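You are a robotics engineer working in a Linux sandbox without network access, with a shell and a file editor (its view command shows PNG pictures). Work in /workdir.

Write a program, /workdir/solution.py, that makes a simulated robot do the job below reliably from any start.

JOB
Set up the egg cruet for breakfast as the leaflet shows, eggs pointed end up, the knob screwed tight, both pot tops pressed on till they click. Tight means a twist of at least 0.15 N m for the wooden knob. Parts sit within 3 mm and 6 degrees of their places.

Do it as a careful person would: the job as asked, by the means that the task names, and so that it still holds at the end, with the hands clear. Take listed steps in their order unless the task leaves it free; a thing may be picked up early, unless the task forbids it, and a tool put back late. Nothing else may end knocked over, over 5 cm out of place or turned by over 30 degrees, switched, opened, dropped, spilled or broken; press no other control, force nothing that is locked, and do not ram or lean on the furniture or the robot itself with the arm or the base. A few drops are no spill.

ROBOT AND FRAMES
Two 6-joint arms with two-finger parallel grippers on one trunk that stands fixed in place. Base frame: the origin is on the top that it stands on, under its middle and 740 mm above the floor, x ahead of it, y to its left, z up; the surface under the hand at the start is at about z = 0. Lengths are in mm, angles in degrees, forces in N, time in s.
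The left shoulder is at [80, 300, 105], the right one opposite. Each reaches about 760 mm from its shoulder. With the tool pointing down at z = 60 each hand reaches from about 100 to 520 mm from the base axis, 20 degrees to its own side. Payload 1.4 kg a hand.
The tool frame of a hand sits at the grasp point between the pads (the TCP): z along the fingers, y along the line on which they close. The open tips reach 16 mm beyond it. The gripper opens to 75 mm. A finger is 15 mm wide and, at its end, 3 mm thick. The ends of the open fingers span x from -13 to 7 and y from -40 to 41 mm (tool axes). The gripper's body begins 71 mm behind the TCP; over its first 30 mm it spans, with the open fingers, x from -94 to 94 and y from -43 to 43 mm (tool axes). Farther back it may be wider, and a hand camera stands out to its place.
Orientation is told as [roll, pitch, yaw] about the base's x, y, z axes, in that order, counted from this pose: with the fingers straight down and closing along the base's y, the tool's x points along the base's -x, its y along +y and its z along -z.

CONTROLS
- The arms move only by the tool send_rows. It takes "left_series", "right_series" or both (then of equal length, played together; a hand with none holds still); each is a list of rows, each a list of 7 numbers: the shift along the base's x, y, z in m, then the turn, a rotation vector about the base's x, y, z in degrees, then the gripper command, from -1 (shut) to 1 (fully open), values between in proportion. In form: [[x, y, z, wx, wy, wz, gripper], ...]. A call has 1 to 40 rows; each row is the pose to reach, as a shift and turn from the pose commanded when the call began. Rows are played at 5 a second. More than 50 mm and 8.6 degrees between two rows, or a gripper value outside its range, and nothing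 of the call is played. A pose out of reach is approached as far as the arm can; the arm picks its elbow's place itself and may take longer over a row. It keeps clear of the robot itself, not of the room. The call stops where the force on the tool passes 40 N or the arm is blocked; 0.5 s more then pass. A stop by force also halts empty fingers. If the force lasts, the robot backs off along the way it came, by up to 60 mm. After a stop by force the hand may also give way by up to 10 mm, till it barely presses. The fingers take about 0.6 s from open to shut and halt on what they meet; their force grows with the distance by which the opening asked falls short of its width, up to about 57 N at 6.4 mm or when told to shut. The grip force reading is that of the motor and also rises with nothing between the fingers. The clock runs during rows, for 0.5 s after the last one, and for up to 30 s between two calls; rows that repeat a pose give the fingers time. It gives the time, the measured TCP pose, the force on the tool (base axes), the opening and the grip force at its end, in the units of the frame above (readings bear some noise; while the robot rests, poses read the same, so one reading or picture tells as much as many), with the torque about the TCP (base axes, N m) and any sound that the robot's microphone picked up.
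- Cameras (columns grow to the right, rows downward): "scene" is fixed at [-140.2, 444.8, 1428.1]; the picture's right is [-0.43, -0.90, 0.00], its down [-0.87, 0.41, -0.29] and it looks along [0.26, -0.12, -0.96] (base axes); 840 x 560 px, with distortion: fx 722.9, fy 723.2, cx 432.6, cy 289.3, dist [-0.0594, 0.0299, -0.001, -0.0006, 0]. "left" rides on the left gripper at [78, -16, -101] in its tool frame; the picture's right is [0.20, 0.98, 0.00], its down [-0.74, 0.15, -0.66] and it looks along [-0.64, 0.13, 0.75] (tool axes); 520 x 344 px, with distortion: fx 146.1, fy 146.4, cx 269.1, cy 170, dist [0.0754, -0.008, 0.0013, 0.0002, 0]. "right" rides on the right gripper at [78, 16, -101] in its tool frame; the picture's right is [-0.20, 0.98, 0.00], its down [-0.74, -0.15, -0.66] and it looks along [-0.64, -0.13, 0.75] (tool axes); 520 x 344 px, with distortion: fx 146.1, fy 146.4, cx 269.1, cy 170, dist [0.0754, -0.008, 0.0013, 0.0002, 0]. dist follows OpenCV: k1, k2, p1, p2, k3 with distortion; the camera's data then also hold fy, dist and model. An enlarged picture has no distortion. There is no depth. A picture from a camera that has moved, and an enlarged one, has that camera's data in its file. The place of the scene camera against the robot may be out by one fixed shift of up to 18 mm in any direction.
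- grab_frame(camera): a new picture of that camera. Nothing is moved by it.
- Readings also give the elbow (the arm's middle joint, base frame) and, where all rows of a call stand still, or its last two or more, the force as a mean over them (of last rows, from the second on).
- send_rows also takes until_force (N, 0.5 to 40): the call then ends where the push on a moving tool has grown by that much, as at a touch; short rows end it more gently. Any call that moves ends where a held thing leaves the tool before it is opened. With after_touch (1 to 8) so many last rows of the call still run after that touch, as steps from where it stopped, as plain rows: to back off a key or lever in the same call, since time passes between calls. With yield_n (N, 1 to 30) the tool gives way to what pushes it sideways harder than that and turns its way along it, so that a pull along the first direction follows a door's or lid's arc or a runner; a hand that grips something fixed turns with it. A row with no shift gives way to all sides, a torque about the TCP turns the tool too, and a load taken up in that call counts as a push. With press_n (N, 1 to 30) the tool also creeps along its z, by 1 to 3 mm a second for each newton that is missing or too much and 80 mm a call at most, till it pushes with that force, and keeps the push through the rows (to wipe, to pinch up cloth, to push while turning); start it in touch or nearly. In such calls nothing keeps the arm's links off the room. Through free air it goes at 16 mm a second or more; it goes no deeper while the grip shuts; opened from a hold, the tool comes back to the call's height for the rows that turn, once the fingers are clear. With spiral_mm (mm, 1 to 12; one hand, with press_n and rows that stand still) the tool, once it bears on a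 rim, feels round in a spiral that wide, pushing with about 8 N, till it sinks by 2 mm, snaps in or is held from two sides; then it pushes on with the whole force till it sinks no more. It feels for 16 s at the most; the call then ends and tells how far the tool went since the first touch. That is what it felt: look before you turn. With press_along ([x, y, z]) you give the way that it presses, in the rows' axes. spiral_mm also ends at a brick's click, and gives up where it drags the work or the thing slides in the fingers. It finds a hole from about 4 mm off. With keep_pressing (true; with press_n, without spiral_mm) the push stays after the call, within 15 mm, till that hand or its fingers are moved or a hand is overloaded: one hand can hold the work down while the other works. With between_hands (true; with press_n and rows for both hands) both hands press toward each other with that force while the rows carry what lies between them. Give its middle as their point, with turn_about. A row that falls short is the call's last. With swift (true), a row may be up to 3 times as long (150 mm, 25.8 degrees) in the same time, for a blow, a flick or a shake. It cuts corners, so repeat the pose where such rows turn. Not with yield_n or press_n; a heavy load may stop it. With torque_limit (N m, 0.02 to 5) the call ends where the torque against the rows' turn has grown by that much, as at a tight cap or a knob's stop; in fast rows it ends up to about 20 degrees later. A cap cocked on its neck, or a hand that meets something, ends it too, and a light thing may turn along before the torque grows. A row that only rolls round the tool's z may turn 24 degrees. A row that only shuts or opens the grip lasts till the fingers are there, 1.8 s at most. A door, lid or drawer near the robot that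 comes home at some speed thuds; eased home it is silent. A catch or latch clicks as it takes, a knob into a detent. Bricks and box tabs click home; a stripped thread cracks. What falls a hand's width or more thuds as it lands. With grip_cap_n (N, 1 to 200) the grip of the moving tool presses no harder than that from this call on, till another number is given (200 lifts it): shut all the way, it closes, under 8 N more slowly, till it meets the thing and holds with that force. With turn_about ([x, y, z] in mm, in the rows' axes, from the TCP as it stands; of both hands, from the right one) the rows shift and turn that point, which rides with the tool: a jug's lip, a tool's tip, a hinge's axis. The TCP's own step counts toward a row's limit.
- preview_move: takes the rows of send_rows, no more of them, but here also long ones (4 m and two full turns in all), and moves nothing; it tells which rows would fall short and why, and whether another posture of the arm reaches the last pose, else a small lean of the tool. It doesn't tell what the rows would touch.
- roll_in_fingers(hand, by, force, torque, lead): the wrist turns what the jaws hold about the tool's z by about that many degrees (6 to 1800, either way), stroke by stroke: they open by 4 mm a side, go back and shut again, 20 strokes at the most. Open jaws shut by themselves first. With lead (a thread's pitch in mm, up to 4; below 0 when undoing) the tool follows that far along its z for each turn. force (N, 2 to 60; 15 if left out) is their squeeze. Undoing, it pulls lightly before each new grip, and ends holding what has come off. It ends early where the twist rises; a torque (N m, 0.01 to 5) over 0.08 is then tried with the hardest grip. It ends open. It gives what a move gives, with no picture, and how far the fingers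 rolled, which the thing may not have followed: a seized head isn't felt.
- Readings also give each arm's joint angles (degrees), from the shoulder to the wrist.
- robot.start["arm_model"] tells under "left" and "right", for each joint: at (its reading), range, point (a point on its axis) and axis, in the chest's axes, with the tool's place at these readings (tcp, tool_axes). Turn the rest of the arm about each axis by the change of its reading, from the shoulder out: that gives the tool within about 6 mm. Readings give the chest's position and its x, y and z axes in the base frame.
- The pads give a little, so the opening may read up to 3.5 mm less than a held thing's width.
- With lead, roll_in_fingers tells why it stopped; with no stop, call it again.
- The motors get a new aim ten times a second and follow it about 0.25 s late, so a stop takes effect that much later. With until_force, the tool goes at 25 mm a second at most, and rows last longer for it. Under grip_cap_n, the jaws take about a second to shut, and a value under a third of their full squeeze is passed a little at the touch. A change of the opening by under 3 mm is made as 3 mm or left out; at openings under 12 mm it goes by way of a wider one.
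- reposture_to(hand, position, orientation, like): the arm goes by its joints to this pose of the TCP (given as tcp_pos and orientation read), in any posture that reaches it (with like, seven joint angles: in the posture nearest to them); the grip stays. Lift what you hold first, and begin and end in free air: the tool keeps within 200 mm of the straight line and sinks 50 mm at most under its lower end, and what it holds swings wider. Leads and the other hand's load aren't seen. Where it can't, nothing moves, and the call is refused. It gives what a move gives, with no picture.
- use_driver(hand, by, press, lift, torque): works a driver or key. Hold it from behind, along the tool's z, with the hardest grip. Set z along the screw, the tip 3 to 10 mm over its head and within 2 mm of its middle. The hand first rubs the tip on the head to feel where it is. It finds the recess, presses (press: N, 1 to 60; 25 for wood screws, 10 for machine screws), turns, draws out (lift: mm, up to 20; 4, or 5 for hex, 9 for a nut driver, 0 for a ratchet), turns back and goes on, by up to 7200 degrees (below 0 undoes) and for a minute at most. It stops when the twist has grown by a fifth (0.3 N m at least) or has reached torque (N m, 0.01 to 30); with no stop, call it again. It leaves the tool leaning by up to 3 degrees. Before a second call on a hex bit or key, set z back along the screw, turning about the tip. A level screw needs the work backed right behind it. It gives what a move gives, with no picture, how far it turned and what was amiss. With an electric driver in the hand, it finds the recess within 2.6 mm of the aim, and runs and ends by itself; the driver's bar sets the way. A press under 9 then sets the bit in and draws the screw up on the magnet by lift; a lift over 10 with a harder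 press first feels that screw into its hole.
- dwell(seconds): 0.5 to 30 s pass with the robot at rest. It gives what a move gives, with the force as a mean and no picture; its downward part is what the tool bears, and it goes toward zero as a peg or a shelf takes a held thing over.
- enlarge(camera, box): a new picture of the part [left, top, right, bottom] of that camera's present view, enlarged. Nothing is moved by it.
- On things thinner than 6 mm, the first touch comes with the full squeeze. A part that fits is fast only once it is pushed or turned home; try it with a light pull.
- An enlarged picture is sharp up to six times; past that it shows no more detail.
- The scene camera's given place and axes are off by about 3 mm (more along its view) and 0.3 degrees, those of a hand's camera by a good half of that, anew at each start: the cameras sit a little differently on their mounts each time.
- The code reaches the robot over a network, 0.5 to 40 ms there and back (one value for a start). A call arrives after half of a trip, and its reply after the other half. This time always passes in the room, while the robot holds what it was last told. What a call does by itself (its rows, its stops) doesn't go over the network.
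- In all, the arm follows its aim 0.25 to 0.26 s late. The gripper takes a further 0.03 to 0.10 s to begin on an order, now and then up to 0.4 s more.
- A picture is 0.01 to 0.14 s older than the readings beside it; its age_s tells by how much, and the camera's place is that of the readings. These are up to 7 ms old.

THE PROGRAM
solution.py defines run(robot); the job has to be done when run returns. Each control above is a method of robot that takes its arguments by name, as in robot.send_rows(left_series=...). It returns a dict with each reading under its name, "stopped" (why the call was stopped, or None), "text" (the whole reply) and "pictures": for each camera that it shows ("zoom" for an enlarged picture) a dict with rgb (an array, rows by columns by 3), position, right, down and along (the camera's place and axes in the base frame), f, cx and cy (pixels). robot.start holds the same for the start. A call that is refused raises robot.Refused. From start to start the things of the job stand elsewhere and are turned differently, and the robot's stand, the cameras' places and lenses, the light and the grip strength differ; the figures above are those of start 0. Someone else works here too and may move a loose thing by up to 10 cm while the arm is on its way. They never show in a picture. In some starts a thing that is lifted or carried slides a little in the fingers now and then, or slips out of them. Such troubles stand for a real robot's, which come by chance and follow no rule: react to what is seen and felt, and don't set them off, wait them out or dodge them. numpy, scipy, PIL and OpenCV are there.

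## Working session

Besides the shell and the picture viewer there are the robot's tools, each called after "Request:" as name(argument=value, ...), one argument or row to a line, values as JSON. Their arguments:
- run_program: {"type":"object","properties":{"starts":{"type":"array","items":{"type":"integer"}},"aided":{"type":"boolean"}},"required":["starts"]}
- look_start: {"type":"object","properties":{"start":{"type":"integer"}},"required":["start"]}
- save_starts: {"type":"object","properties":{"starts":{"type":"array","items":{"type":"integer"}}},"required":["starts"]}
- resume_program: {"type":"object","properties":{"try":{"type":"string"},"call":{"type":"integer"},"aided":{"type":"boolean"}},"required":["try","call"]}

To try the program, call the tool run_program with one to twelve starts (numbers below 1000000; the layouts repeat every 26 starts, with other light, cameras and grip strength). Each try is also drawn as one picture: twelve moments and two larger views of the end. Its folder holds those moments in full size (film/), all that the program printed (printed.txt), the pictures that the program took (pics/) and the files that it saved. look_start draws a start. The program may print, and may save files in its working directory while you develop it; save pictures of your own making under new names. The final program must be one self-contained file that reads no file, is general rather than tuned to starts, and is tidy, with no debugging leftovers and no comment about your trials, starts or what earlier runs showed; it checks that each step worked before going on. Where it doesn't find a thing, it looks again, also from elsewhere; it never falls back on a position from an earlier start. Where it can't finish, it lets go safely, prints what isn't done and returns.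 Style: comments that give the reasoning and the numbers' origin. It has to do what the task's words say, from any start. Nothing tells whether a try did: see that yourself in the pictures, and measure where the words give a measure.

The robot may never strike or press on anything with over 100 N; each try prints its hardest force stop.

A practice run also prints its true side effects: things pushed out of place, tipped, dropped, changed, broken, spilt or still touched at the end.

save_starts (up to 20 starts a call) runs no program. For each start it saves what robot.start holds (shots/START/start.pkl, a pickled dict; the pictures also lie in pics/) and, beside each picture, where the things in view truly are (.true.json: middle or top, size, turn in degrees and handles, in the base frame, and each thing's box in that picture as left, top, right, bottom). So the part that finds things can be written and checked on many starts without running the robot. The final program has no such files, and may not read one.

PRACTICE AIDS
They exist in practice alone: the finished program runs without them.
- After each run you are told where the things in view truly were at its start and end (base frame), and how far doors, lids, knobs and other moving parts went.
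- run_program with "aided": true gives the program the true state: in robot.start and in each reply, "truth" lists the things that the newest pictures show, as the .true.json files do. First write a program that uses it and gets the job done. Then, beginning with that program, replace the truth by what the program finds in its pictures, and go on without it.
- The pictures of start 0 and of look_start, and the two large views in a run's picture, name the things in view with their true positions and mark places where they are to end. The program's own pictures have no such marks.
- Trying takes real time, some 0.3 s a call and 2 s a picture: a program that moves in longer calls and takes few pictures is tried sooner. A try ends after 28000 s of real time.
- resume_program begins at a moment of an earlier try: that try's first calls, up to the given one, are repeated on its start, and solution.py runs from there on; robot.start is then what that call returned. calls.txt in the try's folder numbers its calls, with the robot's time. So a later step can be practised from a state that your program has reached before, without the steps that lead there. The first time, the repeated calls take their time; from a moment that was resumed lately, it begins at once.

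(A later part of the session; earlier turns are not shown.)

```bash
cd /workdir; sed -n 1,230p src/i_job.py
```

```text
# ---------------------------------------------------------------- the job

class Job(Scout):
    """The steps of the leaflet, and what to do when one goes wrong."""

    @property
    def mishaps(self):
        """What another try may put right. The last three come from fitting shapes to a picture that shows next to nothing."""
        return Trouble, self.robot.Refused, ValueError, IndexError, cv2.error

    def open_steps(self):
        """What is left to do, in the leaflet's order: the name, the parts not yet in place and their empty seats."""
        for name, seats in self.steps():
            empty = [s for s in seats if all(t.seat != s for t in self.all(name))]
            if empty or (name == "knob" and not self.tight):
                yield name, [t for t in self.all(name) if t.seat not in seats], empty

    def free_spots(self, relief, radius):
        """A dozen places, far apart, with room around them. The table surely reaches between the trays and the arms."""
        known = [t.world(grid(*extent(t.kind).T)) for t in self.all("tray") + self.all("base")]
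        outline = Hull(np.vstack(known + [grid((60, 130), (-300, 300), (0, 10))]))
        cells = self.floor(TABLE[(outline.distance(TABLE + 5 * Z) < 0) & (TABLE[:, 0] > 130)])
        cells = cells[(relief.gap(cells, round(radius)) > -1.5) & (cells[:, 2] < PLATE)]
        spots = sorted(cells, key=lambda c: norm(c - (230, 0, 0)))[:1]
        while 0 < len(spots) < min(14, len(cells)):
            spots.append(cells[np.argmax(cKDTree(spots).query(cells)[0])])
        return spots

    def relays(self, thing, relief):
        """Where a part may wait while the hand takes a new grip or the other hand takes over."""
        kind = thing.kind
        yaws = {"egg": (), "spoon": (), "gallery": (0.0, 45.0)}.get(kind, (0.0,))
        poses = [frame(spot) @ turn(Z, yaw) for yaw in yaws for spot in self.free_spots(relief, size_of(kind)[0] / 2 + 16)]
        if tilt_of(thing.pose) > 30 and kind != "gallery":
            # The wrist can't stand a part up from every side, so it may first have to be laid another way round.
            poses += [frame(spot) @ turn(Z, 45.0 * k) @ resting(kind, LYING[kind][0] * (-1 if thing.R[2, 0] > 0.5 else 1))
                      for spot in self.free_spots(relief, size_of(kind)[2] / 2 + 22)[:6] for k in range(8)]
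        return [Seat(self.table, pose) for pose in poses] + self.racks(thing)

    def steer(self, arm, target, detail, within):
        """Looks and corrects till the held part, or else the tool, is at target().

        Each correction lands only within half a millimetre or so; after several, a little more must do.
        """
        for attempt in range(8):
            self.look(arm, detail())
            self.check(arm)
            offset = arm.in_hand if arm.held else np.eye(4)
            miss = change(target(), arm.tool @ offset)
            say("  steer", miss)  #DEV
            if max(norm(miss[:2]), abs(miss[2]) / 2, norm(miss[3:]) / 2) < within + 0.2 * attempt:
                return
            arm.settle(target() @ inv(offset))
        raise Trouble(f"the {arm.hand} hand does not come to its mark")

    def check(self, arm):
        if arm.held and arm.width < 1.0:
            raise Slipped(f"the {arm.held.name} has slipped out")
        if arm.held and arm.held.count > 30 and arm.held.score < 0.3:
            raise Trouble(f"the {arm.held.name} has slid in the fingers")
        if self.missing:
            raise Lost(f"the {self.missing[0].name} is not where it was")

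    def pick(self, move):
        arm, thing, grip, kind = move.arm, move.thing, move.grip, move.thing.kind

        def detail():
            return carry(arm.tool @ arm.in_hand if arm.held else thing.pose, thing.skin(4.0))

        arm.jaws = move.jaws
        self.travel(arm, arm.joints(shift(Z, rise_for(kind)) @ thing.pose @ grip))
        for loose in [thing.root] + [thing] * bool(thing.doubt.any()):
            loose.doubt = np.maximum(loose.doubt, resting_doubt(loose, 1.5, True))
        self.steer(arm, lambda: shift(Z, rise_for(kind)) @ thing.pose @ grip, detail, 3.5)
        arm.settle(shift(Z, 0.5) @ thing.pose @ grip)
        self.steer(arm, lambda: shift(Z, 0.5) @ thing.pose @ grip, detail, 0.8 if kind == "egg" else 1.0)
        say("  thing", thing.name, thing.score, thing.count, thing.p)  #DEV
        if kind == "spoon" and tilt_of(thing.pose) > 80:
            arm.rise(-6.0)  # till the fingertips touch what it lies on
        arm.set_jaws(0.0, grip_cap_n=GRIPS[kind].squeeze)
        say("  shut", arm.width, arm.reply[arm.hand + "_gripper_force"], change(thing.pose @ grip, arm.tool), arm.force)  #DEV
        if arm.width < 1.0:
            self.lose(thing)
        if not max(width_at(kind, grip) - 7, 1.0) <= arm.width < width_at(kind, grip) + 3:
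            raise Trouble(f"the fingers did not close on the {thing.name}")
        seat, thing.seat = self.perch(thing), None
        arm.held, arm.in_hand, arm.album = thing, inv(arm.tool) @ thing.pose, []
        heights = np.linspace(0, seat.depth + HOVER + 2, int(seat.depth / 7) + 4)[1:]
        arm.play(arm.joints(drawn_out(arm, seat, best_slant(arm, kind, seat, thing.pose @ grip)[0], heights) @ arm.tool))
        if kind == "spoon":
            # Loosely held it could follow its hole; now its long handle must not lever it round.
            arm.set_jaws(0.0, grip_cap_n=45)
        self.look(arm, detail())
        self.check(arm)
        say("  lifted", arm.width, "tilt", tilt_of(thing.pose), arm.force)  #DEV

    def place(self, move):
        arm, thing, seat, kind = move.arm, move.thing, move.seat, move.thing.kind
        spin = yaw_of(move.grip_there @ arm.in_hand)
        spin = spin if kind in ROUND else 90.0 * round(spin / 90.0)
        points, slant = thing.skin(4.0), best_slant(arm, kind, seat, seat.pose @ turn(Z, spin) @ inv(arm.in_hand))[0]
        # Pressed onto a slot's near rim a spoon slides in, on the far rim it slides off. So it is aimed a millimetre
        # toward the camera, and after a miss to either side of that.
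        near = move.grip_there[0, 0]
        aims = list(1.15 * near + np.copysign(0.9, near) * np.array([0, 1, -1, 0, 2])) if kind == "spoon" else [0.0] * 3

        def goal(height=0.0):
            return drawn_out(arm, seat, slant, height) @ seat.pose @ shift(X, aims[0]) @ turn(Z, spin)

        def hover(height):
            if tilt_of(move.grip_there @ arm.in_hand) > 8:
                raise Trouble(f"the {thing.name} has turned in the fingers")
            return goal(seat.depth + height)

        def detail():
            return np.r_[carry(arm.tool @ arm.in_hand, points), carry(goal(max(seat.depth - 20, -5)), points[points[:, 2] < 12])]

        corners = way_to(self, arm, arm.joints(hover(HOVER) @ inv(arm.in_hand)))
        if len(corners) > 2 and norm(change(*arm.tool_at(corners[-2:]))[:2]) < 120:
            # A look before going down among the other parts: they may have been moved meanwhile.
            self.follow(arm, corners[:-1])
            self.look(arm, carry(arm.tool @ arm.in_hand, points))
            self.check(arm)
            corners = way_to(self, arm, arm.joints(hover(HOVER) @ inv(arm.in_hand)))
        self.follow(arm, corners)
        # An egg is let go just over its seat, so that the fingertips stay off the rim; the others stop on a catch or thread.
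        short = {"egg": 3.0, "top": 1.5, "knob": 6.0}.get(kind, 0.0) * (seat is move.goal)
        while aims:
            self.steer(arm, lambda: hover(HOVER), detail, 7.0)
            arm.settle(hover(4.5) @ inv(arm.in_hand))
            self.steer(arm, lambda: hover(4.0), detail, 0.7 if seat.depth else 1.5)
            self.robot.state(self, "bring", "hovering")  #DEV
            arm.heard = ""
            if self.sink(arm, lambda height: goal(short + height), seat.depth - short, 5.0 if kind == "egg" else 2.0):
                break
            self.look(arm, detail())
            if thing.p[2] < goal(short + 2.0)[2, 3] and norm(change(goal(), thing.pose)[:2]) < 6:
                break
            heights = np.linspace(thing.p[2] - goal()[2, 3], seat.depth + HOVER + 2, int(seat.depth / 10) + 4)
            arm.play(arm.joints(goal(heights[1:]) @ inv(goal(heights[0])) @ arm.tool))
            arm.album = []
            del aims[0]
        else:
            raise Trouble(f"the {thing.name} does not go in")
        if seat is move.goal and kind == "top":
            self.snap(arm)
        if seat is move.goal and kind == "knob":
            self.twist(arm, 100.0, 8.0)
        spin = yaw_of(inv(seat.pose) @ arm.tool @ arm.in_hand) if kind == "spoon" else spin * (kind not in ROUND)
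        arm.set_jaws(arm.width + 13.0)
        thing.pose = shift(Z, short if kind == "knob" else 0.0) @ seat.pose @ turn(Z, spin)
        arm.held, thing.seat = None, seat if seat.depth else None
        arm.rise(rise_for(kind), 8.0)
        self.inspect(arm, thing)

    def sink(self, arm, way, depth, enough=2.0):
        """Lowers the held part along way(height), pressing with a few newtons at most. Says if it got low `enough`."""
        def height():
            return (arm.tool @ arm.in_hand - way(0.0))[2, 3]

        def on_course():
            return norm(change(way(height()), arm.tool @ arm.in_hand)[:2]) < 7.0 or not depth

        def command(lag):
            """Joint friction alone makes the hand lag by up to 4 mm. More is resistance, and is met with a straight push."""
            push = height() - aimed - 3.0 if lag > 5.0 else 0.0
            return arm.joints(way(aimed + push) @ inv(arm.in_hand)) + arm.pressing(push / arm.give())

        # A spoon is not shaken: its tip would stay put and its bowl turn in the fingers.
        aimed, sent, patience, shaken = height(), arm.q, 3.0 + 3.0 * arm.give(), not depth or arm.held.kind == "spoon"
        while height() > 0.7 and on_course():
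            lag = height() - aimed
            if lag < patience:
                step = min(height() + 1.5, 7.0 if height() > depth - 6 else 4.0 if lag > 4 else 18.0)
                aimed -= step
                before, sent = sent, command(lag)
                arm.nudge(sent - before, int(step / 4) + 3)
            elif shaken or height() < enough:
                break
            else:
                # Caught on a rim: small widening circles let it find the opening.
                angles = np.arange(1, 19) * np.pi / 3
                circles = np.c_[np.cos(angles), np.sin(angles), 0 * angles] * (1.0 + angles[:, None] / 7)
                arm.play(arm.joints(frame(np.r_[circles, np.zeros((1, 3))]) @ arm.tool))
                shaken = True
                say("  SHAKEN")  #DEV
            say("  sink", aimed, height(), arm.force, change(way(height()), arm.tool @ arm.in_hand))  #DEV
        reached = height() < enough and on_course()
        if height() - aimed > 4.0:
            aimed = height() - 3.0
            arm.nudge(command(0.0) - sent, 4)
        if not reached:  #DEV
            say("  MISSED", height())  #DEV
        return reached

    def snap(self, arm):
        """Presses a top harder and harder till it clicks; a catch takes up to 25 N, and the robot stops at 40."""
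        arm.set_jaws(0.0, grip_cap_n=50)
        load = 0.0
        while load < 36 and not arm.clicked:
            arm.bear(4.0)
            load += 4.0
            say("  press", load, arm.tool[:3, 3], arm.force)  #DEV
        if load and not arm.reply["stopped"]:
            arm.bear(-load)

    def inspect(self, arm, thing):
        """Measures how a part that was just let go sits. If it is askew, it counts as loose again."""
        expected = inv(thing.root.pose) @ thing.pose if thing.seat else thing.pose
        thing.doubt = np.array([1.5, 1.5, 1.5, 2, 2, 0 if thing.kind in SPINLESS else 3])
        pictures, screens = self.look(arm, thing.world(thing.skin(4.0)))
        self.check(arm)
        if thing.score < 0.45:
            thing.doubt = np.array([4, 4, 4, 6, 6, 0 if thing.kind in SPINLESS else 8.0])
            hunt(pictures, thing, screens + self.things)
        expected = thing.root.pose @ expected if thing.seat else expected
        off, slant = middle_of(thing.kind, thing.pose) - middle_of(thing.kind, expected), tilt_of(thing.pose)
        say("  PLACED", thing.name, thing.score, thing.count, off, slant, yaw_of(inv(expected) @ thing.pose))  #DEV
        thing.doubt = resting_doubt(thing, 1.0)
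        # A spoon hangs straight by itself once it is in its slot, and its distance from the camera is hard to tell.
        askew = norm(off) > (5.0 if thing.kind == "spoon" else 3.0) or slant > 6.0
        # From above, a lean looks much like a shift; so the pictures must also fit a well seated part less.
        double = Thing(thing.kind, expected, (0.6, 0.6, 0.4, 0, 0, 0))
        askew = askew and fit(pictures, [double], [s for s in screens + self.things if s is not thing], [double]) < thing.score - 0.05
        say("  double", double.score)  #DEV
        # What has clicked on or is on its thread can't be lifted off again without the whole cruet.
        fast = thing.kind == "knob" or thing.kind == "top" and arm.clicked
        if thing.seat and thing.count > 30 and not fast and (askew or thing.kind == "top" and off[2] > 0.5):
            thing.seat = Seat(thing.seat.host, inv(thing.seat.host.pose) @ thing.pose, thing.seat.depth)
            raise Trouble(f"the {thing.name} does not sit right")
```

```bash
cd /workdir; sed -n 231,440p src/i_job.py
```

```text
        # A seat holds a part to half a millimetre, which is better than the pictures tell; but for the gallery's.
        snug = bool(thing.seat) and thing.kind != "gallery"
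        thing.pose, thing.doubt = frame(off * (1, 1, 0) * (not snug)) @ expected, thing.doubt * (not snug or thing.kind == "spoon")

    def twist(self, arm, most, stride):
        """Turns the gripped knob clockwise about the rod, as far as the arm can. Returns the angle and whether it stalled.

        The torque reading wanders by 0.1 N m while the knob runs free, so twice the 0.15 N m asked for is the limit.
        """
        start, axis, angles = arm.tool, frame(self.one("base").p), stride * np.arange(1, min(int(most / stride), 20) + 1)
        q = arm.joints(shift(Z, -angles / 360) @ axis @ turn(Z, -angles) @ inv(axis) @ start)
        free = arm.play(q[np.cumprod(arm.slack(q) > 2) > 0], torque_limit=0.32)
        return -change(start, arm.tool)[5], not free

    def tighten(self):
        """Screws the knob down stroke by stroke. Its height, 1 mm less for each turn, shows whether it follows."""
        knob, base = self.one("knob"), self.one("base")

        def hold(arm, lean, headings):
            x, y, _ = base.p - arm.foot[:3, 3]
            return frame(np.r_[base.p[:2], knob.p[2]]) @ grip_pose("knob", np.degrees(np.arctan2(y, x)) + headings, lean)

        def half_stroke(arm, lean):
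            able = (posture_costs(arm, arm.joints(hold(arm, lean, np.outer((1, -1), range(4, 81, 4))))) < 1.4).all(0)
            above = arm.joints(shift(Z, rise_for("knob")) @ hold(arm, lean, 0.0))
            return 4.0 * np.cumprod(able).sum() * np.isfinite(posture_costs(arm, above))

        def swing(heading):
            now = wrap(yaw_of(arm.tool) - yaw_of(hold(arm, lean, 0.0)))
            arm.play(arm.joints(hold(arm, lean, np.linspace(now, heading, int(abs(heading - now) / 8) + 2)[1:])))

        def detail():
            return knob.world(knob.skin(4.0))

        arm, lean = max(itertools.product(self.arms, range(0, 50, 5)), key=lambda c: half_stroke(*c) - 0.1 * c[1])
        half = half_stroke(arm, lean)
        self.robot.state(self, "bring", "tighten")  #DEV
        say("TIGHTEN", arm.hand, lean, half)  #DEV
        self.busy = (arm, hold(arm, lean, 0.0))
        self.park(self.other(arm))
        arm.jaws = 42.0
        self.travel(arm, arm.joints(shift(Z, rise_for("knob")) @ hold(arm, lean, 0.0)))
        self.steer(arm, lambda: shift(Z, rise_for("knob")) @ hold(arm, lean, 0.0), detail, 3.5)
        arm.settle(hold(arm, lean, 0.0))
        record, turned, stalled = [], 0.0, False
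        while not self.tight:
            swing(half)
            knob.doubt = np.array([0, 0, 1.5, 0, 0, 0])
            self.steer(arm, lambda: hold(arm, lean, half), detail, 1.8)
            home = knob.p[2] < KNOB_HOME + 2.5
            record.append((turned, knob.p[2]))
            earlier = [height for angle, height in record if angle < turned - 500]
            stuck = len(record) > 70 or (earlier and earlier[-1] - knob.p[2] < 0.5)
            # At 40 N the pads slip at about 0.5 N m: far more than is asked for, too little to strip the thread.
            arm.set_jaws(0.0, grip_cap_n=40)
            if arm.width < 18 or stuck and not home:
                self.lose(knob)
                raise Hopeless("the knob does not go down its thread")
            arm.bear(2.0)
            proof = stalled and home
            angle, stalled = self.twist(arm, *((45.0, 3.0) if proof else (2 * half, 8.0)))
            say("  stroke", knob.p[2], knob.score, turned, angle, stalled, arm.torque, yaw_of(base.pose))  #DEV
            turned += angle
            self.tight = bool((proof and stalled) or stuck)
            arm.set_jaws(42.0)
        swing(0.0)
        arm.rise(rise_for("knob"), 8.0)

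    def vetted(self, move):
        """Near its feet and mast the robot keeps more room than `own_room` knows of; grips that it would refuse are struck out."""
        for _ in range(12):
            arm = move.arm
            if np.isinf(move.cost):
                break
            self.park(self.other(arm))
            tools = [move.seat.pose @ move.grip_there] + [move.thing.pose @ move.grip] * (not arm.held)
            barred = [(arm.hand, tool) for tool in tools if arm.barred(tool, move.jaws)]
            if not barred:
                break
            say("BARRED", arm.hand, move.cost, barred[0][1][:3, 3])  #DEV
            self.shunned += barred
            move = plan(self, move.thing, move.goal)
        return move

    def bring(self, things, seats):
        """Fills one of the seats: the hardest first, while there is most room, with the part that suits it best."""
        things = [t for t in things if any(arm.held is t for arm in self.arms)] or things
        for arm in self.arms:
            if arm.held and arm.held not in things:
                self.put_down(arm)
        moves = [min((plan(self, thing, seat) for thing in things), key=lambda m: m.cost) for seat in seats]
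        move = max(moves, key=lambda m: m.cost if np.isfinite(m.cost) else -1)
        for _ in range(6):
            move = self.vetted(move)
            self.robot.state(self, "bring", move.thing.name)  #DEV
            say("MOVE", move.thing.name, move.arm.hand, move.cost, move.thing.p.round(), "to", move.seat.pose[:3, 3].round(), "lean", round(np.degrees(np.arctan2(-move.grip[2,0],-move.grip[2,2]))), "yaw", round(yaw_of(move.grip)), "" if move.seat is move.goal else "RELAY")  #DEV
            if np.isinf(move.cost):
                for arm in self.arms:
                    if arm.held:
                        self.put_down(arm)
                # Perhaps it does not lie as it seemed to.
                self.lose(move.thing)
                raise Hopeless(f"no hand can bring the {move.thing.name} to its place")
            if not move.arm.held:
                self.busy = (move.arm, move.thing.pose @ move.grip)
                self.pick(move)
            self.busy = (move.arm, move.seat.pose @ move.grip_there)
            self.place(move)
            if move.seat == move.goal:
                return
            move = plan(self, move.thing, move.goal)
        raise Trouble(f"the {move.thing.name} gets no nearer to its place")

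    def put_down(self, arm):
        """Lowers whatever is in the hand onto a free spot till it touches, however it is held, and lets go."""
        thing, self.busy = arm.held, (arm, arm.tool)
        spots = self.free_spots(Relief([t for t in self.things if t is not thing] + [self.stand]), 45)
        x, y, z = min(spots, key=lambda s: abs(norm(s - arm.foot[:3, 3]) - 280), default=(170, 0, 0))
        heading = np.degrees(np.arctan2(y - arm.foot[1, 3], x - arm.foot[0, 3]))
        self.travel(arm, arm.joints(frame((x, y, z + size_of(thing.kind).max() + 25)) @ aim(heading, 10.0)))
        arm.in_hand, low = np.eye(4), frame((x, y, z + 19)) @ aim(heading, 10.0)
        self.sink(arm, lambda height: shift(Z, height) @ low, 0.0)
        self.let_go(arm)
        raise Lost(f"the {thing.name} had to be put down")

    def let_go(self, arm):
        width = arm.width
        if arm.held:
            arm.held.pose, width = arm.tool @ arm.in_hand, max(width, width_at(arm.held.kind, inv(arm.in_hand)))
            self.lose(arm.held)
        arm.held = None
        if arm.jaws == 0:
            arm.set_jaws(width + 13.0)
        self.withdraw(arm)

    def withdraw(self, arm):
        """Straight up out of whatever the hand is in, as far as it easily goes."""
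        heights = np.arange(0.0, max(190 - arm.tool[2, 3], 1), 10)
        able = np.cumprod(arm.slack(arm.joints(shift(Z, heights) @ arm.tool)) > 1).sum()
        if able > 1:
            arm.rise(heights[able - 1])

    def recover(self, trouble):
        """Gets the hand clear, remembers not to try just the same again, and finds what has gone astray."""
        (arm, tool), self.busy = self.busy, (None, None)
        if arm and not isinstance(trouble, (Lost, Slipped)):
            self.shunned.append((arm.hand, tool))
        arm = next((a for a in self.arms if a.held), arm)
        if arm:
            if arm.held and not isinstance(trouble, Slipped):
                self.withdraw(arm)
                if arm.held.count > 30 and arm.held.score < 0.3:
                    self.put_down(arm)
            else:
                self.let_go(arm)
        if self.missing or isinstance(trouble, Lost):
            self.survey(arm)

    def assemble(self):
        for arm in self.arms:
            # The hands start lower than the tallest things, so they first rise where they are.
            arm.play(rows_along([arm.q, posture(arm.q[0], norm(chain(arm.q)[-1][:2, 3]), 200.0)]))
        self.work(Lost("nothing has been found yet"))

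    def work(self, trouble):
        """Does step after step, and gives up only when the setbacks far outnumber the successes."""
        setbacks = 0
        while setbacks < 12:
            try:
                if trouble:
                    self.recover(trouble)
                trouble = None
                name, things, seats = next(self.open_steps(), (None, None, None))
                if not name:
                    return
                if not seats:
                    self.tighten()
                elif things:
                    self.bring(things, seats)
                else:
                    self.put_off = []
                    raise Hopeless("found no " + ", ".join(t.name for t in self.missing))
                setbacks = max(setbacks - 2, 0)
            except self.mishaps as error:
                say("TROUBLE", error, "" if isinstance(error, Trouble) else __import__("traceback").format_exc())  #DEV
                print("Setback:", error)
                trouble, setbacks = error, setbacks + (4 if isinstance(error, Hopeless) else 1)

    def finish(self):
        """Leaves both hands empty and clear, and says what is not done."""
        for arm in sorted(self.arms, key=lambda a: a.tool[2, 3]):
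            for action in [self.put_down] * bool(arm.held and arm.width >= 1.0) + [self.let_go, self.park]:
                try:
                    action(arm)
                except self.mishaps as error:
                    print("Setback:", error)
        undone = [f"{len(seats)} x {name}" if seats else "tightening the knob" for name, _, seats in self.open_steps()]
        print("Not done: " + ", ".join(undone) if undone else "The cruet is set up.")


def run(robot):
    job = Job(robot)
    try:
        job.assemble()
    finally:
        job.finish()
```

```bash
cd /workdir; cmp solution.py dev/old/solution_run40.py && grep -c "say(" solution.py; tail -8 solution.py
```

```text
0


def run(robot):
    job = Job(robot)
    try:
        job.assemble()
    finally:
        job.finish()
```

Request:
run_program(
  starts=[249,250,251,252,253,254,255,256,257,258],
)

```text
start 249: the program ran to its end; ended at 1505 s after 1079 calls; force stops 0; side effects: none; picture: runs/040_start249/film.png
truly, at the start (base frame, mm): cruet base middle [281.0, -159.0, 63.0], turned -1.0 degrees; column middle [439.0, 18.0, 45.0], turned -88.0 degrees; teal egg cup middle [213.0, 198.0, 27.0], turned -134.0 degrees; boiled egg middle [337.0, 184.0, 32.0], turned -88.0 degrees; teal egg cup middle [104.0, 67.0, 23.0], turned -137.0 degrees; boiled egg middle [341.0, 99.0, 32.0], turned -88.0 degrees; teal egg cup middle [250.0, 10.0, 27.0], turned -88.0 degrees; boiled egg middle [432.0, 188.0, 32.0], turned -88.0 degrees; teal egg cup middle [344.0, 14.0, 27.0], turned -88.0 degrees; boiled egg middle [436.0, 103.0, 32.0], turned -88.0 degrees; salt pot middle [357.0, -506.0, 31.0], turned -87.0 degrees; pepper pot middle [361.0, -572.0, 31.0], turned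 -87.0 degrees; spoon gallery middle [338.0, -414.0, 13.0], turned -75.0 degrees; egg spoon middle [443.0, -402.0, 61.0], turned -87.0 degrees; egg spoon middle [445.0, -452.0, 61.0], turned -87.0 degrees; egg spoon middle [447.0, -502.0, 61.0], turned -87.0 degrees
truly, at the end (base frame, mm): cruet base middle [281.0, -159.0, 63.0], turned -1.0 degrees; column middle [282.0, -159.0, 55.0], turned -92.0 degrees; teal egg cup middle [330.0, -112.0, 37.0], turned 151.0 degrees; boiled egg middle [234.0, -112.0, 67.0], turned -133.0 degrees; teal egg cup middle [234.0, -111.0, 37.0], turned -63.0 degrees; boiled egg middle [234.0, -207.0, 67.0], turned -88.0 degrees; teal egg cup middle [329.0, -208.0, 37.0], turned -149.0 degrees; boiled egg middle [331.0, -113.0, 67.0], turned -133.0 degrees; teal egg cup middle [233.0, -207.0, 37.0], turned -74.0 degrees; boiled egg middle [330.0, -207.0, 67.0], turned -105.0 degrees; salt pot middle [184.0, -158.0, 41.0], turned 47.0 degrees; pepper pot middle [380.0, -160.0, 41.0], turned -13.0 degrees; spoon gallery middle [282.0, -159.0, 104.0], turned -90.0 degrees; egg spoon middle [282.0, -196.0, 83.0], turned -1.0 degrees; egg spoon middle [317.0, -160.0, 83.0], turned 89.0 degrees; egg spoon middle [283.0, -123.0, 83.0], turned 179.0 degrees
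The cruet is set up.

start 250: the program ran to its end; ended at 1287 s after 832 calls; force stops 2, the hardest at 41 N; side effects: none; picture: runs/040_start250/film.png
truly, at the start (base frame, mm): cruet base middle [332.0, 21.0, 63.0], turned -87.0 degrees; column middle [433.0, 232.0, 45.0], turned -87.0 degrees; teal egg cup middle [234.0, 405.0, 27.0], turned 40.0 degrees; boiled egg middle [329.0, 396.0, 32.0], turned -87.0 degrees; teal egg cup middle [238.0, 321.0, 27.0], turned 4.0 degrees; boiled egg middle [334.0, 311.0, 32.0], turned -87.0 degrees; teal egg cup middle [244.0, 221.0, 27.0], turned -87.0 degrees; boiled egg middle [424.0, 401.0, 32.0], turned -87.0 degrees; teal egg cup middle [338.0, 226.0, 27.0], turned -87.0 degrees; boiled egg middle [428.0, 317.0, 32.0], turned -87.0 degrees; salt pot middle [350.0, -298.0, 31.0], turned -90.0 degrees; pepper pot middle [350.0, -364.0, 31.0], turned -90.0 degrees; spoon gallery middle [335.0, -205.0, 13.0], turned -78.0 degrees; egg spoon middle [440.0, -198.0, 61.0], turned -90.0 degrees; egg spoon middle [440.0, -248.0, 61.0], turned -90.0 degrees; egg spoon middle [440.0, -298.0, 61.0], turned -90.0 degrees
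truly, at the end (base frame, mm): cruet base middle [332.0, 21.0, 63.0], turned -87.0 degrees; column middle [333.0, 20.0, 55.0], turned -131.0 degrees; teal egg cup middle [287.0, -30.0, 37.0], turned -106.0 degrees; boiled egg middle [286.0, -30.0, 67.0], turned -158.0 degrees; teal egg cup middle [281.0, 66.0, 37.0], turned 7.0 degrees; boiled egg middle [377.0, 71.0, 67.0], turned -128.0 degrees; teal egg cup middle [382.0, -24.0, 37.0], turned -129.0 degrees; boiled egg middle [382.0, -24.0, 67.0], turned -116.0 degrees; teal egg cup middle [377.0, 71.0, 37.0], turned -69.0 degrees; boiled egg middle [280.0, 66.0, 67.0], turned -127.0 degrees; salt pot middle [326.0, 118.0, 41.0], turned -27.0 degrees; pepper pot middle [337.0, -78.0, 41.0], turned -26.0 degrees; spoon gallery middle [323.0, -116.0, 22.0], turned -65.0 degrees; egg spoon middle [440.0, -198.0, 61.0], turned -90.0 degrees; egg spoon middle [440.0, -248.0, 61.0], turned -90.0 degrees; egg spoon middle [440.0, -298.0, 61.0], turned -90.0 degrees
Setback: the gallery has slipped out
Setback: the gallery is not where it was
Setback: the gallery is not where it was
Setback: the gallery is not where it was
Setback: the gallery is not where it was
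Setback: the gallery is not where it was
Setback: the right hand does not come to its mark
Setback: the right hand does not come to its mark
Setback: the gallery is not where it was
Setback: the gallery is not where it was
Setback: no hand can bring the gallery to its place
Not done: 1 x gallery, 1 x knob, 4 x spoon

start 251: the program ran to its end; ended at 1514 s after 1063 calls; force stops 0; side effects: none; picture: runs/040_start251/film.png
truly, at the start (base frame, mm): cruet base middle [327.0, 125.0, 63.0], turned -91.0 degrees; column middle [442.0, 325.0, 45.0], turned -87.0 degrees; teal egg cup middle [126.0, 456.0, 23.0], turned -51.0 degrees; boiled egg middle [339.0, 491.0, 32.0], turned -87.0 degrees; teal egg cup middle [271.0, 445.0, 27.0], turned 79.0 degrees; boiled egg middle [343.0, 406.0, 32.0], turned -87.0 degrees; teal egg cup middle [252.0, 316.0, 27.0], turned -87.0 degrees; boiled egg middle [434.0, 495.0, 32.0], turned -87.0 degrees; teal egg cup middle [347.0, 321.0, 27.0], turned -87.0 degrees; boiled egg middle [438.0, 410.0, 32.0], turned -87.0 degrees; salt pot middle [357.0, -200.0, 31.0], turned -89.0 degrees; pepper pot middle [358.0, -266.0, 31.0], turned -89.0 degrees; spoon gallery middle [340.0, -107.0, 13.0], turned -77.0 degrees; egg spoon middle [445.0, -99.0, 61.0], turned -89.0 degrees; egg spoon middle [446.0, -149.0, 61.0], turned -89.0 degrees; egg spoon middle [447.0, -199.0, 61.0], turned -89.0 degrees
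truly, at the end (base frame, mm): cruet base middle [327.0, 125.0, 63.0], turned -91.0 degrees; column middle [326.0, 124.0, 55.0], turned -89.0 degrees; teal egg cup middle [280.0, 174.0, 37.0], turned 158.0 degrees; boiled egg middle [277.0, 77.0, 67.0], turned -178.0 degrees; teal egg cup middle [375.0, 171.0, 37.0], turned 47.0 degrees; boiled egg middle [281.0, 173.0, 67.0], turned -137.0 degrees; teal egg cup middle [373.0, 75.0, 37.0], turned -88.0 degrees; boiled egg middle [373.0, 75.0, 67.0], turned -148.0 degrees; teal egg cup middle [277.0, 78.0, 37.0], turned -178.0 degrees; boiled egg middle [375.0, 170.0, 67.0], turned -133.0 degrees; salt pot middle [328.0, 223.0, 41.0], turned -61.0 degrees; pepper pot middle [325.0, 26.0, 41.0], turned -30.0 degrees; spoon gallery middle [326.0, 125.0, 104.0], turned -1.0 degrees; egg spoon middle [328.0, 160.0, 83.0], turned 179.0 degrees; egg spoon middle [326.0, 89.0, 83.0], turned -2.0 degrees; egg spoon middle [290.0, 125.0, 83.0], turned -91.0 degrees
The cruet is set up.

start 252: the program ran to its end; ended at 1721 s after 1267 calls; force stops 0; side effects: none; picture: runs/040_start252/film.png
truly, at the start (base frame, mm): cruet base middle [315.0, 217.0, 63.0], turned -90.0 degrees; column middle [432.0, 418.0, 45.0], turned -92.0 degrees; teal egg cup middle [86.0, 616.0, 23.0], turned -106.0 degrees; boiled egg middle [344.0, 592.0, 32.0], turned -92.0 degrees; teal egg cup middle [112.0, 455.0, 23.0], turned 164.0 degrees; boiled egg middle [341.0, 507.0, 32.0], turned -92.0 degrees; teal egg cup middle [243.0, 426.0, 27.0], turned -92.0 degrees; boiled egg middle [439.0, 588.0, 32.0], turned -92.0 degrees; teal egg cup middle [337.0, 422.0, 27.0], turned -92.0 degrees; boiled egg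 middle [436.0, 503.0, 32.0], turned -92.0 degrees; salt pot middle [350.0, -98.0, 31.0], turned -90.0 degrees; pepper pot middle [350.0, -164.0, 31.0], turned -90.0 degrees; spoon gallery middle [335.0, -5.0, 13.0], turned -78.0 degrees; egg spoon middle [440.0, 2.0, 61.0], turned -90.0 degrees; egg spoon middle [440.0, -48.0, 61.0], turned -90.0 degrees; egg spoon middle [440.0, -98.0, 61.0], turned -90.0 degrees
truly, at the end (base frame, mm): cruet base middle [315.0, 217.0, 63.0], turned -90.0 degrees; column middle [315.0, 217.0, 55.0], turned -178.0 degrees; teal egg cup middle [267.0, 169.0, 37.0], turned 74.0 degrees; boiled egg middle [268.0, 265.0, 67.0], turned -121.0 degrees; teal egg cup middle [363.0, 266.0, 37.0], turned 149.0 degrees; boiled egg middle [266.0, 169.0, 67.0], turned -179.0 degrees; teal egg cup middle [363.0, 169.0, 37.0], turned -120.0 degrees; boiled egg middle [363.0, 169.0, 67.0], turned -165.0 degrees; teal egg cup middle [267.0, 265.0, 37.0], turned -150.0 degrees; boiled egg middle [363.0, 266.0, 67.0], turned -149.0 degrees; salt pot middle [316.0, 315.0, 41.0], turned -46.0 degrees; pepper pot middle [315.0, 118.0, 41.0], turned -61.0 degrees; spoon gallery middle [315.0, 217.0, 104.0], turned 0.0 degrees; egg spoon middle [316.0, 253.0, 83.0], turned 180.0 degrees; egg spoon middle [279.0, 216.0, 83.0], turned -90.0 degrees; egg spoon middle [316.0, 181.0, 83.0], turned 0.0 degrees
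Setback: the column has slipped out
Setback: the left hand does not come to its mark
The cruet is set up.

start 253: the program ran to its end; ended at 1557 s after 1140 calls; force stops 0; side effects: none; picture: runs/040_start253/film.png
truly, at the start (base frame, mm): cruet base middle [322.0, 122.0, 63.0], turned -88.0 degrees; column middle [430.0, 322.0, 45.0], turned -90.0 degrees; teal egg cup middle [105.0, 520.0, 23.0], turned -63.0 degrees; boiled egg middle [335.0, 492.0, 32.0], turned -90.0 degrees; teal egg cup middle [257.0, 427.0, 27.0], turned 76.0 degrees; boiled egg middle [335.0, 407.0, 32.0], turned -90.0 degrees; teal egg cup middle [240.0, 322.0, 27.0], turned -90.0 degrees; boiled egg middle [430.0, 492.0, 32.0], turned -90.0 degrees; teal egg cup middle [335.0, 322.0, 27.0], turned -90.0 degrees; boiled egg middle [430.0, 407.0, 32.0], turned -90.0 degrees; salt pot middle [350.0, -198.0, 31.0], turned -90.0 degrees; pepper pot middle [350.0, -264.0, 31.0], turned -90.0 degrees; spoon gallery middle [335.0, -105.0, 13.0], turned -78.0 degrees; egg spoon middle [440.0, -98.0, 61.0], turned -90.0 degrees; egg spoon middle [440.0, -148.0, 61.0], turned -90.0 degrees; egg spoon middle [440.0, -198.0, 61.0], turned -90.0 degrees
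truly, at the end (base frame, mm): cruet base middle [322.0, 122.0, 63.0], turned -88.0 degrees; column middle [323.0, 122.0, 55.0], turned -163.0 degrees; teal egg cup middle [372.0, 75.0, 37.0], turned 165.0 degrees; boiled egg middle [372.0, 76.0, 67.0], turned -162.0 degrees; teal egg cup middle [277.0, 72.0, 37.0], turned -58.0 degrees; boiled egg middle [276.0, 71.0, 67.0], turned -147.0 degrees; teal egg cup middle [272.0, 167.0, 37.0], turned -163.0 degrees; boiled egg middle [368.0, 172.0, 67.0], turned -162.0 degrees; teal egg cup middle [368.0, 172.0, 37.0], turned -87.0 degrees; boiled egg middle [271.0, 167.0, 67.0], turned -147.0 degrees; salt pot middle [318.0, 220.0, 41.0], turned -58.0 degrees; pepper pot middle [327.0, 24.0, 41.0], turned -55.0 degrees; spoon gallery middle [322.0, 122.0, 104.0], turned -88.0 degrees; egg spoon middle [322.0, 157.0, 83.0], turned -177.0 degrees; egg spoon middle [325.0, 85.0, 83.0], turned 2.0 degrees; egg spoon middle [287.0, 120.0, 83.0], turned -88.0 degrees
Setback: the right hand does not come to its mark
The cruet is set up.

start 254: the program ran to its end; ended at 434 s after 291 calls; force stops 0; side effects: none; picture: runs/040_start254/film.png
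truly, at the start (base frame, mm): cruet base middle [276.0, -167.0, 63.0], turned -178.0 degrees; column middle [430.0, 22.0, 45.0], turned -90.0 degrees; teal egg cup middle [172.0, 248.0, 23.0], turned 76.0 degrees; boiled egg middle [335.0, 192.0, 32.0], turned -90.0 degrees; teal egg cup middle [134.0, 51.0, 23.0], turned -79.0 degrees; boiled egg middle [335.0, 107.0, 32.0], turned -90.0 degrees; teal egg cup middle [240.0, 22.0, 27.0], turned -90.0 degrees; boiled egg middle [430.0, 192.0, 32.0], turned -90.0 degrees; teal egg cup middle [335.0, 22.0, 27.0], turned -90.0 degrees; boiled egg middle [430.0, 107.0, 32.0], turned -90.0 degrees; salt pot middle [350.0, -498.0, 31.0], turned -90.0 degrees; pepper pot middle [350.0, -564.0, 31.0], turned -90.0 degrees; spoon gallery middle [335.0, -405.0, 13.0], turned -78.0 degrees; egg spoon middle [440.0, -398.0, 61.0], turned -90.0 degrees; egg spoon middle [440.0, -448.0, 61.0], turned -90.0 degrees; egg spoon middle [440.0, -498.0, 61.0], turned -90.0 degrees
truly, at the end (base frame, mm): cruet base middle [276.0, -167.0, 63.0], turned -178.0 degrees; column middle [277.0, -167.0, 55.0], turned -29.0 degrees; teal egg cup middle [138.0, 264.0, 20.0], turned 65.0 degrees; boiled egg middle [335.0, 192.0, 32.0], turned -90.0 degrees; teal egg cup middle [226.0, -121.0, 37.0], turned -1.0 degrees; boiled egg middle [335.0, 107.0, 32.0], turned -90.0 degrees; teal egg cup middle [229.0, -216.0, 37.0], turned -88.0 degrees; boiled egg middle [430.0, 192.0, 32.0], turned -90.0 degrees; teal egg cup middle [326.0, -214.0, 37.0], turned -133.0 degrees; boiled egg middle [430.0, 107.0, 32.0], turned -90.0 degrees; salt pot middle [350.0, -498.0, 31.0], turned -90.0 degrees; pepper pot middle [350.0, -564.0, 31.0],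 turned -90.0 degrees; spoon gallery middle [335.0, -405.0, 13.0], turned -78.0 degrees; egg spoon middle [440.0, -398.0, 61.0], turned -90.0 degrees; egg spoon middle [440.0, -448.0, 61.0], turned -90.0 degrees; egg spoon middle [440.0, -498.0, 61.0], turned -90.0 degrees
Setback: the cup has slipped out
Setback: the left hand does not come to its mark
Setback: no hand can bring the cup to its place
Setback: no hand can bring the cup to its place
Setback: no hand can bring the cup to its place
Not done: 1 x cup, 1 x salt, 1 x pepper, 1 x silver, 1 x gold, 4 x egg, 1 x gallery, 1 x knob, 4 x spoon

start 255: the program ran to its end; ended at 1471 s after 1043 calls; force stops 0; side effects: none; picture: runs/040_start255/film.png
truly, at the start (base frame, mm): cruet base middle [315.0, 121.0, 63.0], turned 178.0 degrees; column middle [430.0, 322.0, 45.0], turned -90.0 degrees; teal egg cup middle [81.0, 456.0, 23.0], turned 90.0 degrees; boiled egg middle [335.0, 492.0, 32.0], turned -90.0 degrees; teal egg cup middle [266.0, 430.0, 27.0], turned -37.0 degrees; boiled egg middle [335.0, 407.0, 32.0], turned -90.0 degrees; teal egg cup middle [240.0, 322.0, 27.0], turned -90.0 degrees; boiled egg middle [430.0, 492.0, 32.0], turned -90.0 degrees; teal egg cup middle [335.0, 322.0, 27.0], turned -90.0 degrees; boiled egg middle [430.0, 407.0, 32.0], turned -90.0 degrees; salt pot middle [350.0, -198.0, 31.0], turned -90.0 degrees; pepper pot middle [350.0, -264.0, 31.0], turned -90.0 degrees; spoon gallery middle [335.0, -105.0, 13.0], turned -78.0 degrees; egg spoon middle [440.0, -98.0, 61.0], turned -90.0 degrees; egg spoon middle [440.0, -148.0, 61.0], turned -90.0 degrees; egg spoon middle [440.0, -198.0, 61.0], turned -90.0 degrees
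truly, at the end (base frame, mm): cruet base middle [315.0, 121.0, 63.0], turned 178.0 degrees; column middle [315.0, 120.0, 55.0], turned 178.0 degrees; teal egg cup middle [268.0, 170.0, 37.0], turned 31.0 degrees; boiled egg middle [269.0, 170.0, 67.0], turned -137.0 degrees; teal egg cup middle [365.0, 166.0, 37.0], turned -70.0 degrees; boiled egg middle [265.0, 75.0, 67.0], turned -153.0 degrees; teal egg cup middle [265.0, 75.0, 37.0], turned 178.0 degrees; boiled egg middle [361.0, 70.0, 67.0], turned -167.0 degrees; teal egg cup middle [361.0, 71.0, 37.0], turned -125.0 degrees; boiled egg middle [365.0, 166.0, 67.0], turned -152.0 degrees; salt pot middle [412.0, 116.0, 41.0], turned -32.0 degrees; pepper pot middle [217.0, 124.0, 41.0], turned -32.0 degrees; spoon gallery middle [315.0, 120.0, 104.0], turned -93.0 degrees; egg spoon middle [317.0, 156.0, 83.0], turned 177.0 degrees; egg spoon middle [314.0, 85.0, 83.0], turned -3.0 degrees; egg spoon middle [280.0, 122.0, 83.0], turned -93.0 degrees
The cruet is set up.

start 256: the program ran to its end; ended at 1658 s after 1204 calls; force stops 0; side effects: none; picture: runs/040_start256/film.png
truly, at the start (base frame, mm): cruet base middle [365.0, 27.0, 63.0], turned -91.0 degrees; column middle [408.0, 216.0, 45.0], turned -90.0 degrees; boiled egg middle [314.0, 386.0, 32.0], turned -90.0 degrees; teal egg cup middle [218.0, 301.0, 27.0], turned -90.0 degrees; boiled egg middle [313.0, 301.0, 32.0], turned -90.0 degrees; teal egg cup middle [218.0, 216.0, 27.0], turned -90.0 degrees; boiled egg middle [409.0, 386.0, 32.0], turned -90.0 degrees; teal egg cup middle [313.0, 216.0, 27.0], turned -90.0 degrees; boiled egg middle [408.0, 301.0, 32.0], turned -90.0 degrees; salt pot middle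 [362.0, -299.0, 31.0], turned -92.0 degrees; pepper pot middle [359.0, -365.0, 31.0], turned -92.0 degrees; spoon gallery middle [350.0, -206.0, 13.0], turned -80.0 degrees; egg spoon middle [455.0, -202.0, 61.0], turned -92.0 degrees; egg spoon middle [453.0, -252.0, 61.0], turned -92.0 degrees; egg spoon middle [452.0, -302.0, 61.0], turned -92.0 degrees; egg spoon middle [450.0, -352.0, 61.0], turned -92.0 degrees
truly, at the end (base frame, mm): cruet base middle [365.0, 27.0, 63.0], turned -91.0 degrees; column middle [365.0, 27.0, 55.0], turned -120.0 degrees; teal egg cup middle [414.0, 74.0, 37.0], turned 43.0 degrees; boiled egg middle [317.0, -21.0, 67.0], turned -151.0 degrees; teal egg cup middle [318.0, 75.0, 37.0], turned 179.0 degrees; boiled egg middle [414.0, 72.0, 67.0], turned -137.0 degrees; teal egg cup middle [316.0, -20.0, 37.0], turned 164.0 degrees; boiled egg middle [317.0, 76.0, 67.0], turned -150.0 degrees; teal egg cup middle [412.0, -23.0, 37.0], turned -105.0 degrees; boiled egg middle [412.0, -23.0, 67.0], turned -123.0 degrees; salt pot middle [367.0, 125.0, 41.0], turned -64.0 degrees; pepper pot middle [364.0, -71.0, 41.0], turned -49.0 degrees; spoon gallery middle [365.0, 27.0, 104.0], turned -1.0 degrees; egg spoon middle [330.0, 28.0, 83.0], turned -92.0 degrees; egg spoon middle [367.0, 63.0, 83.0], turned 179.0 degrees; egg spoon middle [401.0, 26.0, 83.0], turned 88.0 degrees
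The cruet is set up.

start 257: the program ran to its end; ended at 1627 s after 1179 calls; force stops 0; side effects: none; picture: runs/040_start257/film.png
truly, at the start (base frame, mm): cruet base middle [300.0, 159.0, 63.0], turned -87.0 degrees; column middle [387.0, 366.0, 45.0], turned -89.0 degrees; teal egg cup middle [197.0, 549.0, 27.0], turned -176.0 degrees; boiled egg middle [289.0, 534.0, 32.0], turned -89.0 degrees; teal egg cup middle [192.0, 435.0, 27.0], turned -122.0 degrees; boiled egg middle [291.0, 449.0, 32.0], turned -89.0 degrees; teal egg cup middle [197.0, 363.0, 27.0], turned -89.0 degrees; boiled egg middle [384.0, 536.0, 32.0], turned -89.0 degrees; teal egg cup middle [292.0, 364.0, 27.0], turned -89.0 degrees; boiled egg middle [386.0, 451.0, 32.0], turned -89.0 degrees; salt pot middle [300.0, -148.0, 31.0], turned -90.0 degrees; pepper pot middle [300.0, -214.0, 31.0], turned -90.0 degrees; spoon gallery middle [285.0, -55.0, 13.0], turned -78.0 degrees; egg spoon middle [390.0, -48.0, 61.0], turned -90.0 degrees; egg spoon middle [390.0, -98.0, 61.0], turned -90.0 degrees; egg spoon middle [390.0, -148.0, 61.0], turned -90.0 degrees
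truly, at the end (base frame, mm): cruet base middle [300.0, 158.0, 63.0], turned -87.0 degrees; column middle [301.0, 158.0, 55.0], turned 152.0 degrees; teal egg cup middle [346.0, 209.0, 37.0], turned 127.0 degrees; boiled egg middle [346.0, 209.0, 67.0], turned -161.0 degrees; teal egg cup middle [251.0, 204.0, 37.0], turned -165.0 degrees; boiled egg middle [250.0, 204.0, 67.0], turned -131.0 degrees; teal egg cup middle [350.0, 113.0, 37.0], turned -87.0 degrees; boiled egg middle [350.0, 112.0, 67.0], turned -147.0 degrees; teal egg cup middle [255.0, 108.0, 37.0], turned 168.0 degrees; boiled egg middle [253.0, 108.0, 67.0], turned -161.0 degrees; salt pot middle [295.0, 257.0, 41.0], turned -58.0 degrees; pepper pot middle [306.0, 61.0, 41.0], turned -43.0 degrees; spoon gallery middle [301.0, 158.0, 104.0], turned 2.0 degrees; egg spoon middle [299.0, 195.0, 83.0], turned -178.0 degrees; egg spoon middle [265.0, 156.0, 83.0], turned -87.0 degrees; egg spoon middle [303.0, 122.0, 83.0], turned 2.0 degrees
Setback: the gold is not where it was
The cruet is set up.

start 258: the program ran to its end; ended at 1483 s after 1061 calls; force stops 0; side effects: none; picture: runs/040_start258/film.png
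truly, at the start (base frame, mm): cruet base middle [333.0, 109.0, 63.0], turned -88.0 degrees; column middle [415.0, 301.0, 45.0], turned -93.0 degrees; boiled egg middle [330.0, 477.0, 32.0], turned -93.0 degrees; teal egg cup middle [230.0, 397.0, 27.0], turned -93.0 degrees; boiled egg middle [325.0, 392.0, 32.0], turned -93.0 degrees; teal egg cup middle [225.0, 313.0, 27.0], turned -93.0 degrees; boiled egg middle [425.0, 471.0, 32.0], turned -93.0 degrees; teal egg cup middle [320.0, 307.0, 27.0], turned -93.0 degrees; boiled egg middle [420.0, 386.0, 32.0], turned -93.0 degrees; salt pot middle [350.0, -198.0, 31.0], turned -90.0 degrees; pepper pot middle [350.0, -264.0, 31.0], turned -90.0 degrees; spoon gallery middle [335.0, -105.0, 13.0], turned -78.0 degrees; egg spoon middle [440.0, -98.0, 61.0], turned -90.0 degrees; egg spoon middle [440.0, -148.0, 61.0], turned -90.0 degrees; egg spoon middle [440.0, -198.0, 61.0], turned -90.0 degrees; egg spoon middle [440.0, -248.0, 61.0], turned -90.0 degrees
truly, at the end (base frame, mm): cruet base middle [333.0, 109.0, 63.0], turned -88.0 degrees; column middle [334.0, 109.0, 55.0], turned -168.0 degrees; teal egg cup middle [380.0, 158.0, 37.0], turned -137.0 degrees; boiled egg middle [382.0, 62.0, 67.0], turned -157.0 degrees; teal egg cup middle [383.0, 62.0, 37.0], turned 167.0 degrees; boiled egg middle [379.0, 158.0, 67.0], turned -134.0 degrees; teal egg cup middle [283.0, 156.0, 37.0], turned -76.0 degrees; boiled egg middle [286.0, 59.0, 67.0], turned -166.0 degrees; teal egg cup middle [287.0, 59.0, 37.0], turned 178.0 degrees; boiled egg middle [284.0, 156.0, 67.0], turned -151.0 degrees; salt pot middle [330.0, 207.0, 41.0], turned -58.0 degrees; pepper pot middle [337.0, 11.0, 41.0], turned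 -44.0 degrees; spoon gallery middle [333.0, 109.0, 104.0], turned -89.0 degrees; egg spoon middle [333.0, 144.0, 83.0], turned -179.0 degrees; egg spoon middle [335.0, 73.0, 83.0], turned 2.0 degrees; egg spoon middle [297.0, 108.0, 83.0], turned -89.0 degrees
Setback: the right hand does not come to its mark
The cruet is set up.
```

```bash
cd /workdir; ls runs/040_start250 runs/040_start250/film; cat dev/pic.py; grep -n -i -E "stop|thud|left the" runs/040_start250/calls.txt | cut -c1-260 | head -20; echo; grep -n -i -E "stop|thud|left the" runs/040_start254/calls.txt | cut -c1-260| head
```

```text
runs/040_start250:
calls.txt
film
film.png
pics
printed.txt
solution.py

runs/040_start250/film:
00_0s.png
01_45s.png
02_94s.png
03_165s.png
04_231s.png
05_362s.png
06_511s.png
07_781s.png
08_902s.png
09_1024s.png
10_1203s.png
11_1287s.png
# pic.py cols scale RUN call call ... RUN call ...: raw pictures by call number
exec(open('/workdir/dev/load.py').read())
cols,sc=int(sys.argv[1]),float(sys.argv[2]);I=[]
for a in sys.argv[3:]:
    if '_' in a: run=a;P=load(a)[1];continue
    n=max(k for k in P if isinstance(k,int) and k<=int(a));im=cv2.resize(((P[n]['rgb'][:,:,::-1]/255)**.75*255).astype(np.uint8),(int(520*sc),int(344*sc)),interpolation=cv2.INTER_AREA);cv2.putText(im,f'{run} {n}',(4,16),0,.5,(0,255,255));I.append(im)
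while len(I)%cols: I.append(I[0]*0)
cv2.imwrite('/workdir/dev/v/a.png',np.vstack([np.hstack(I[k:k+cols]) for k in range(0,len(I),cols)]))
```

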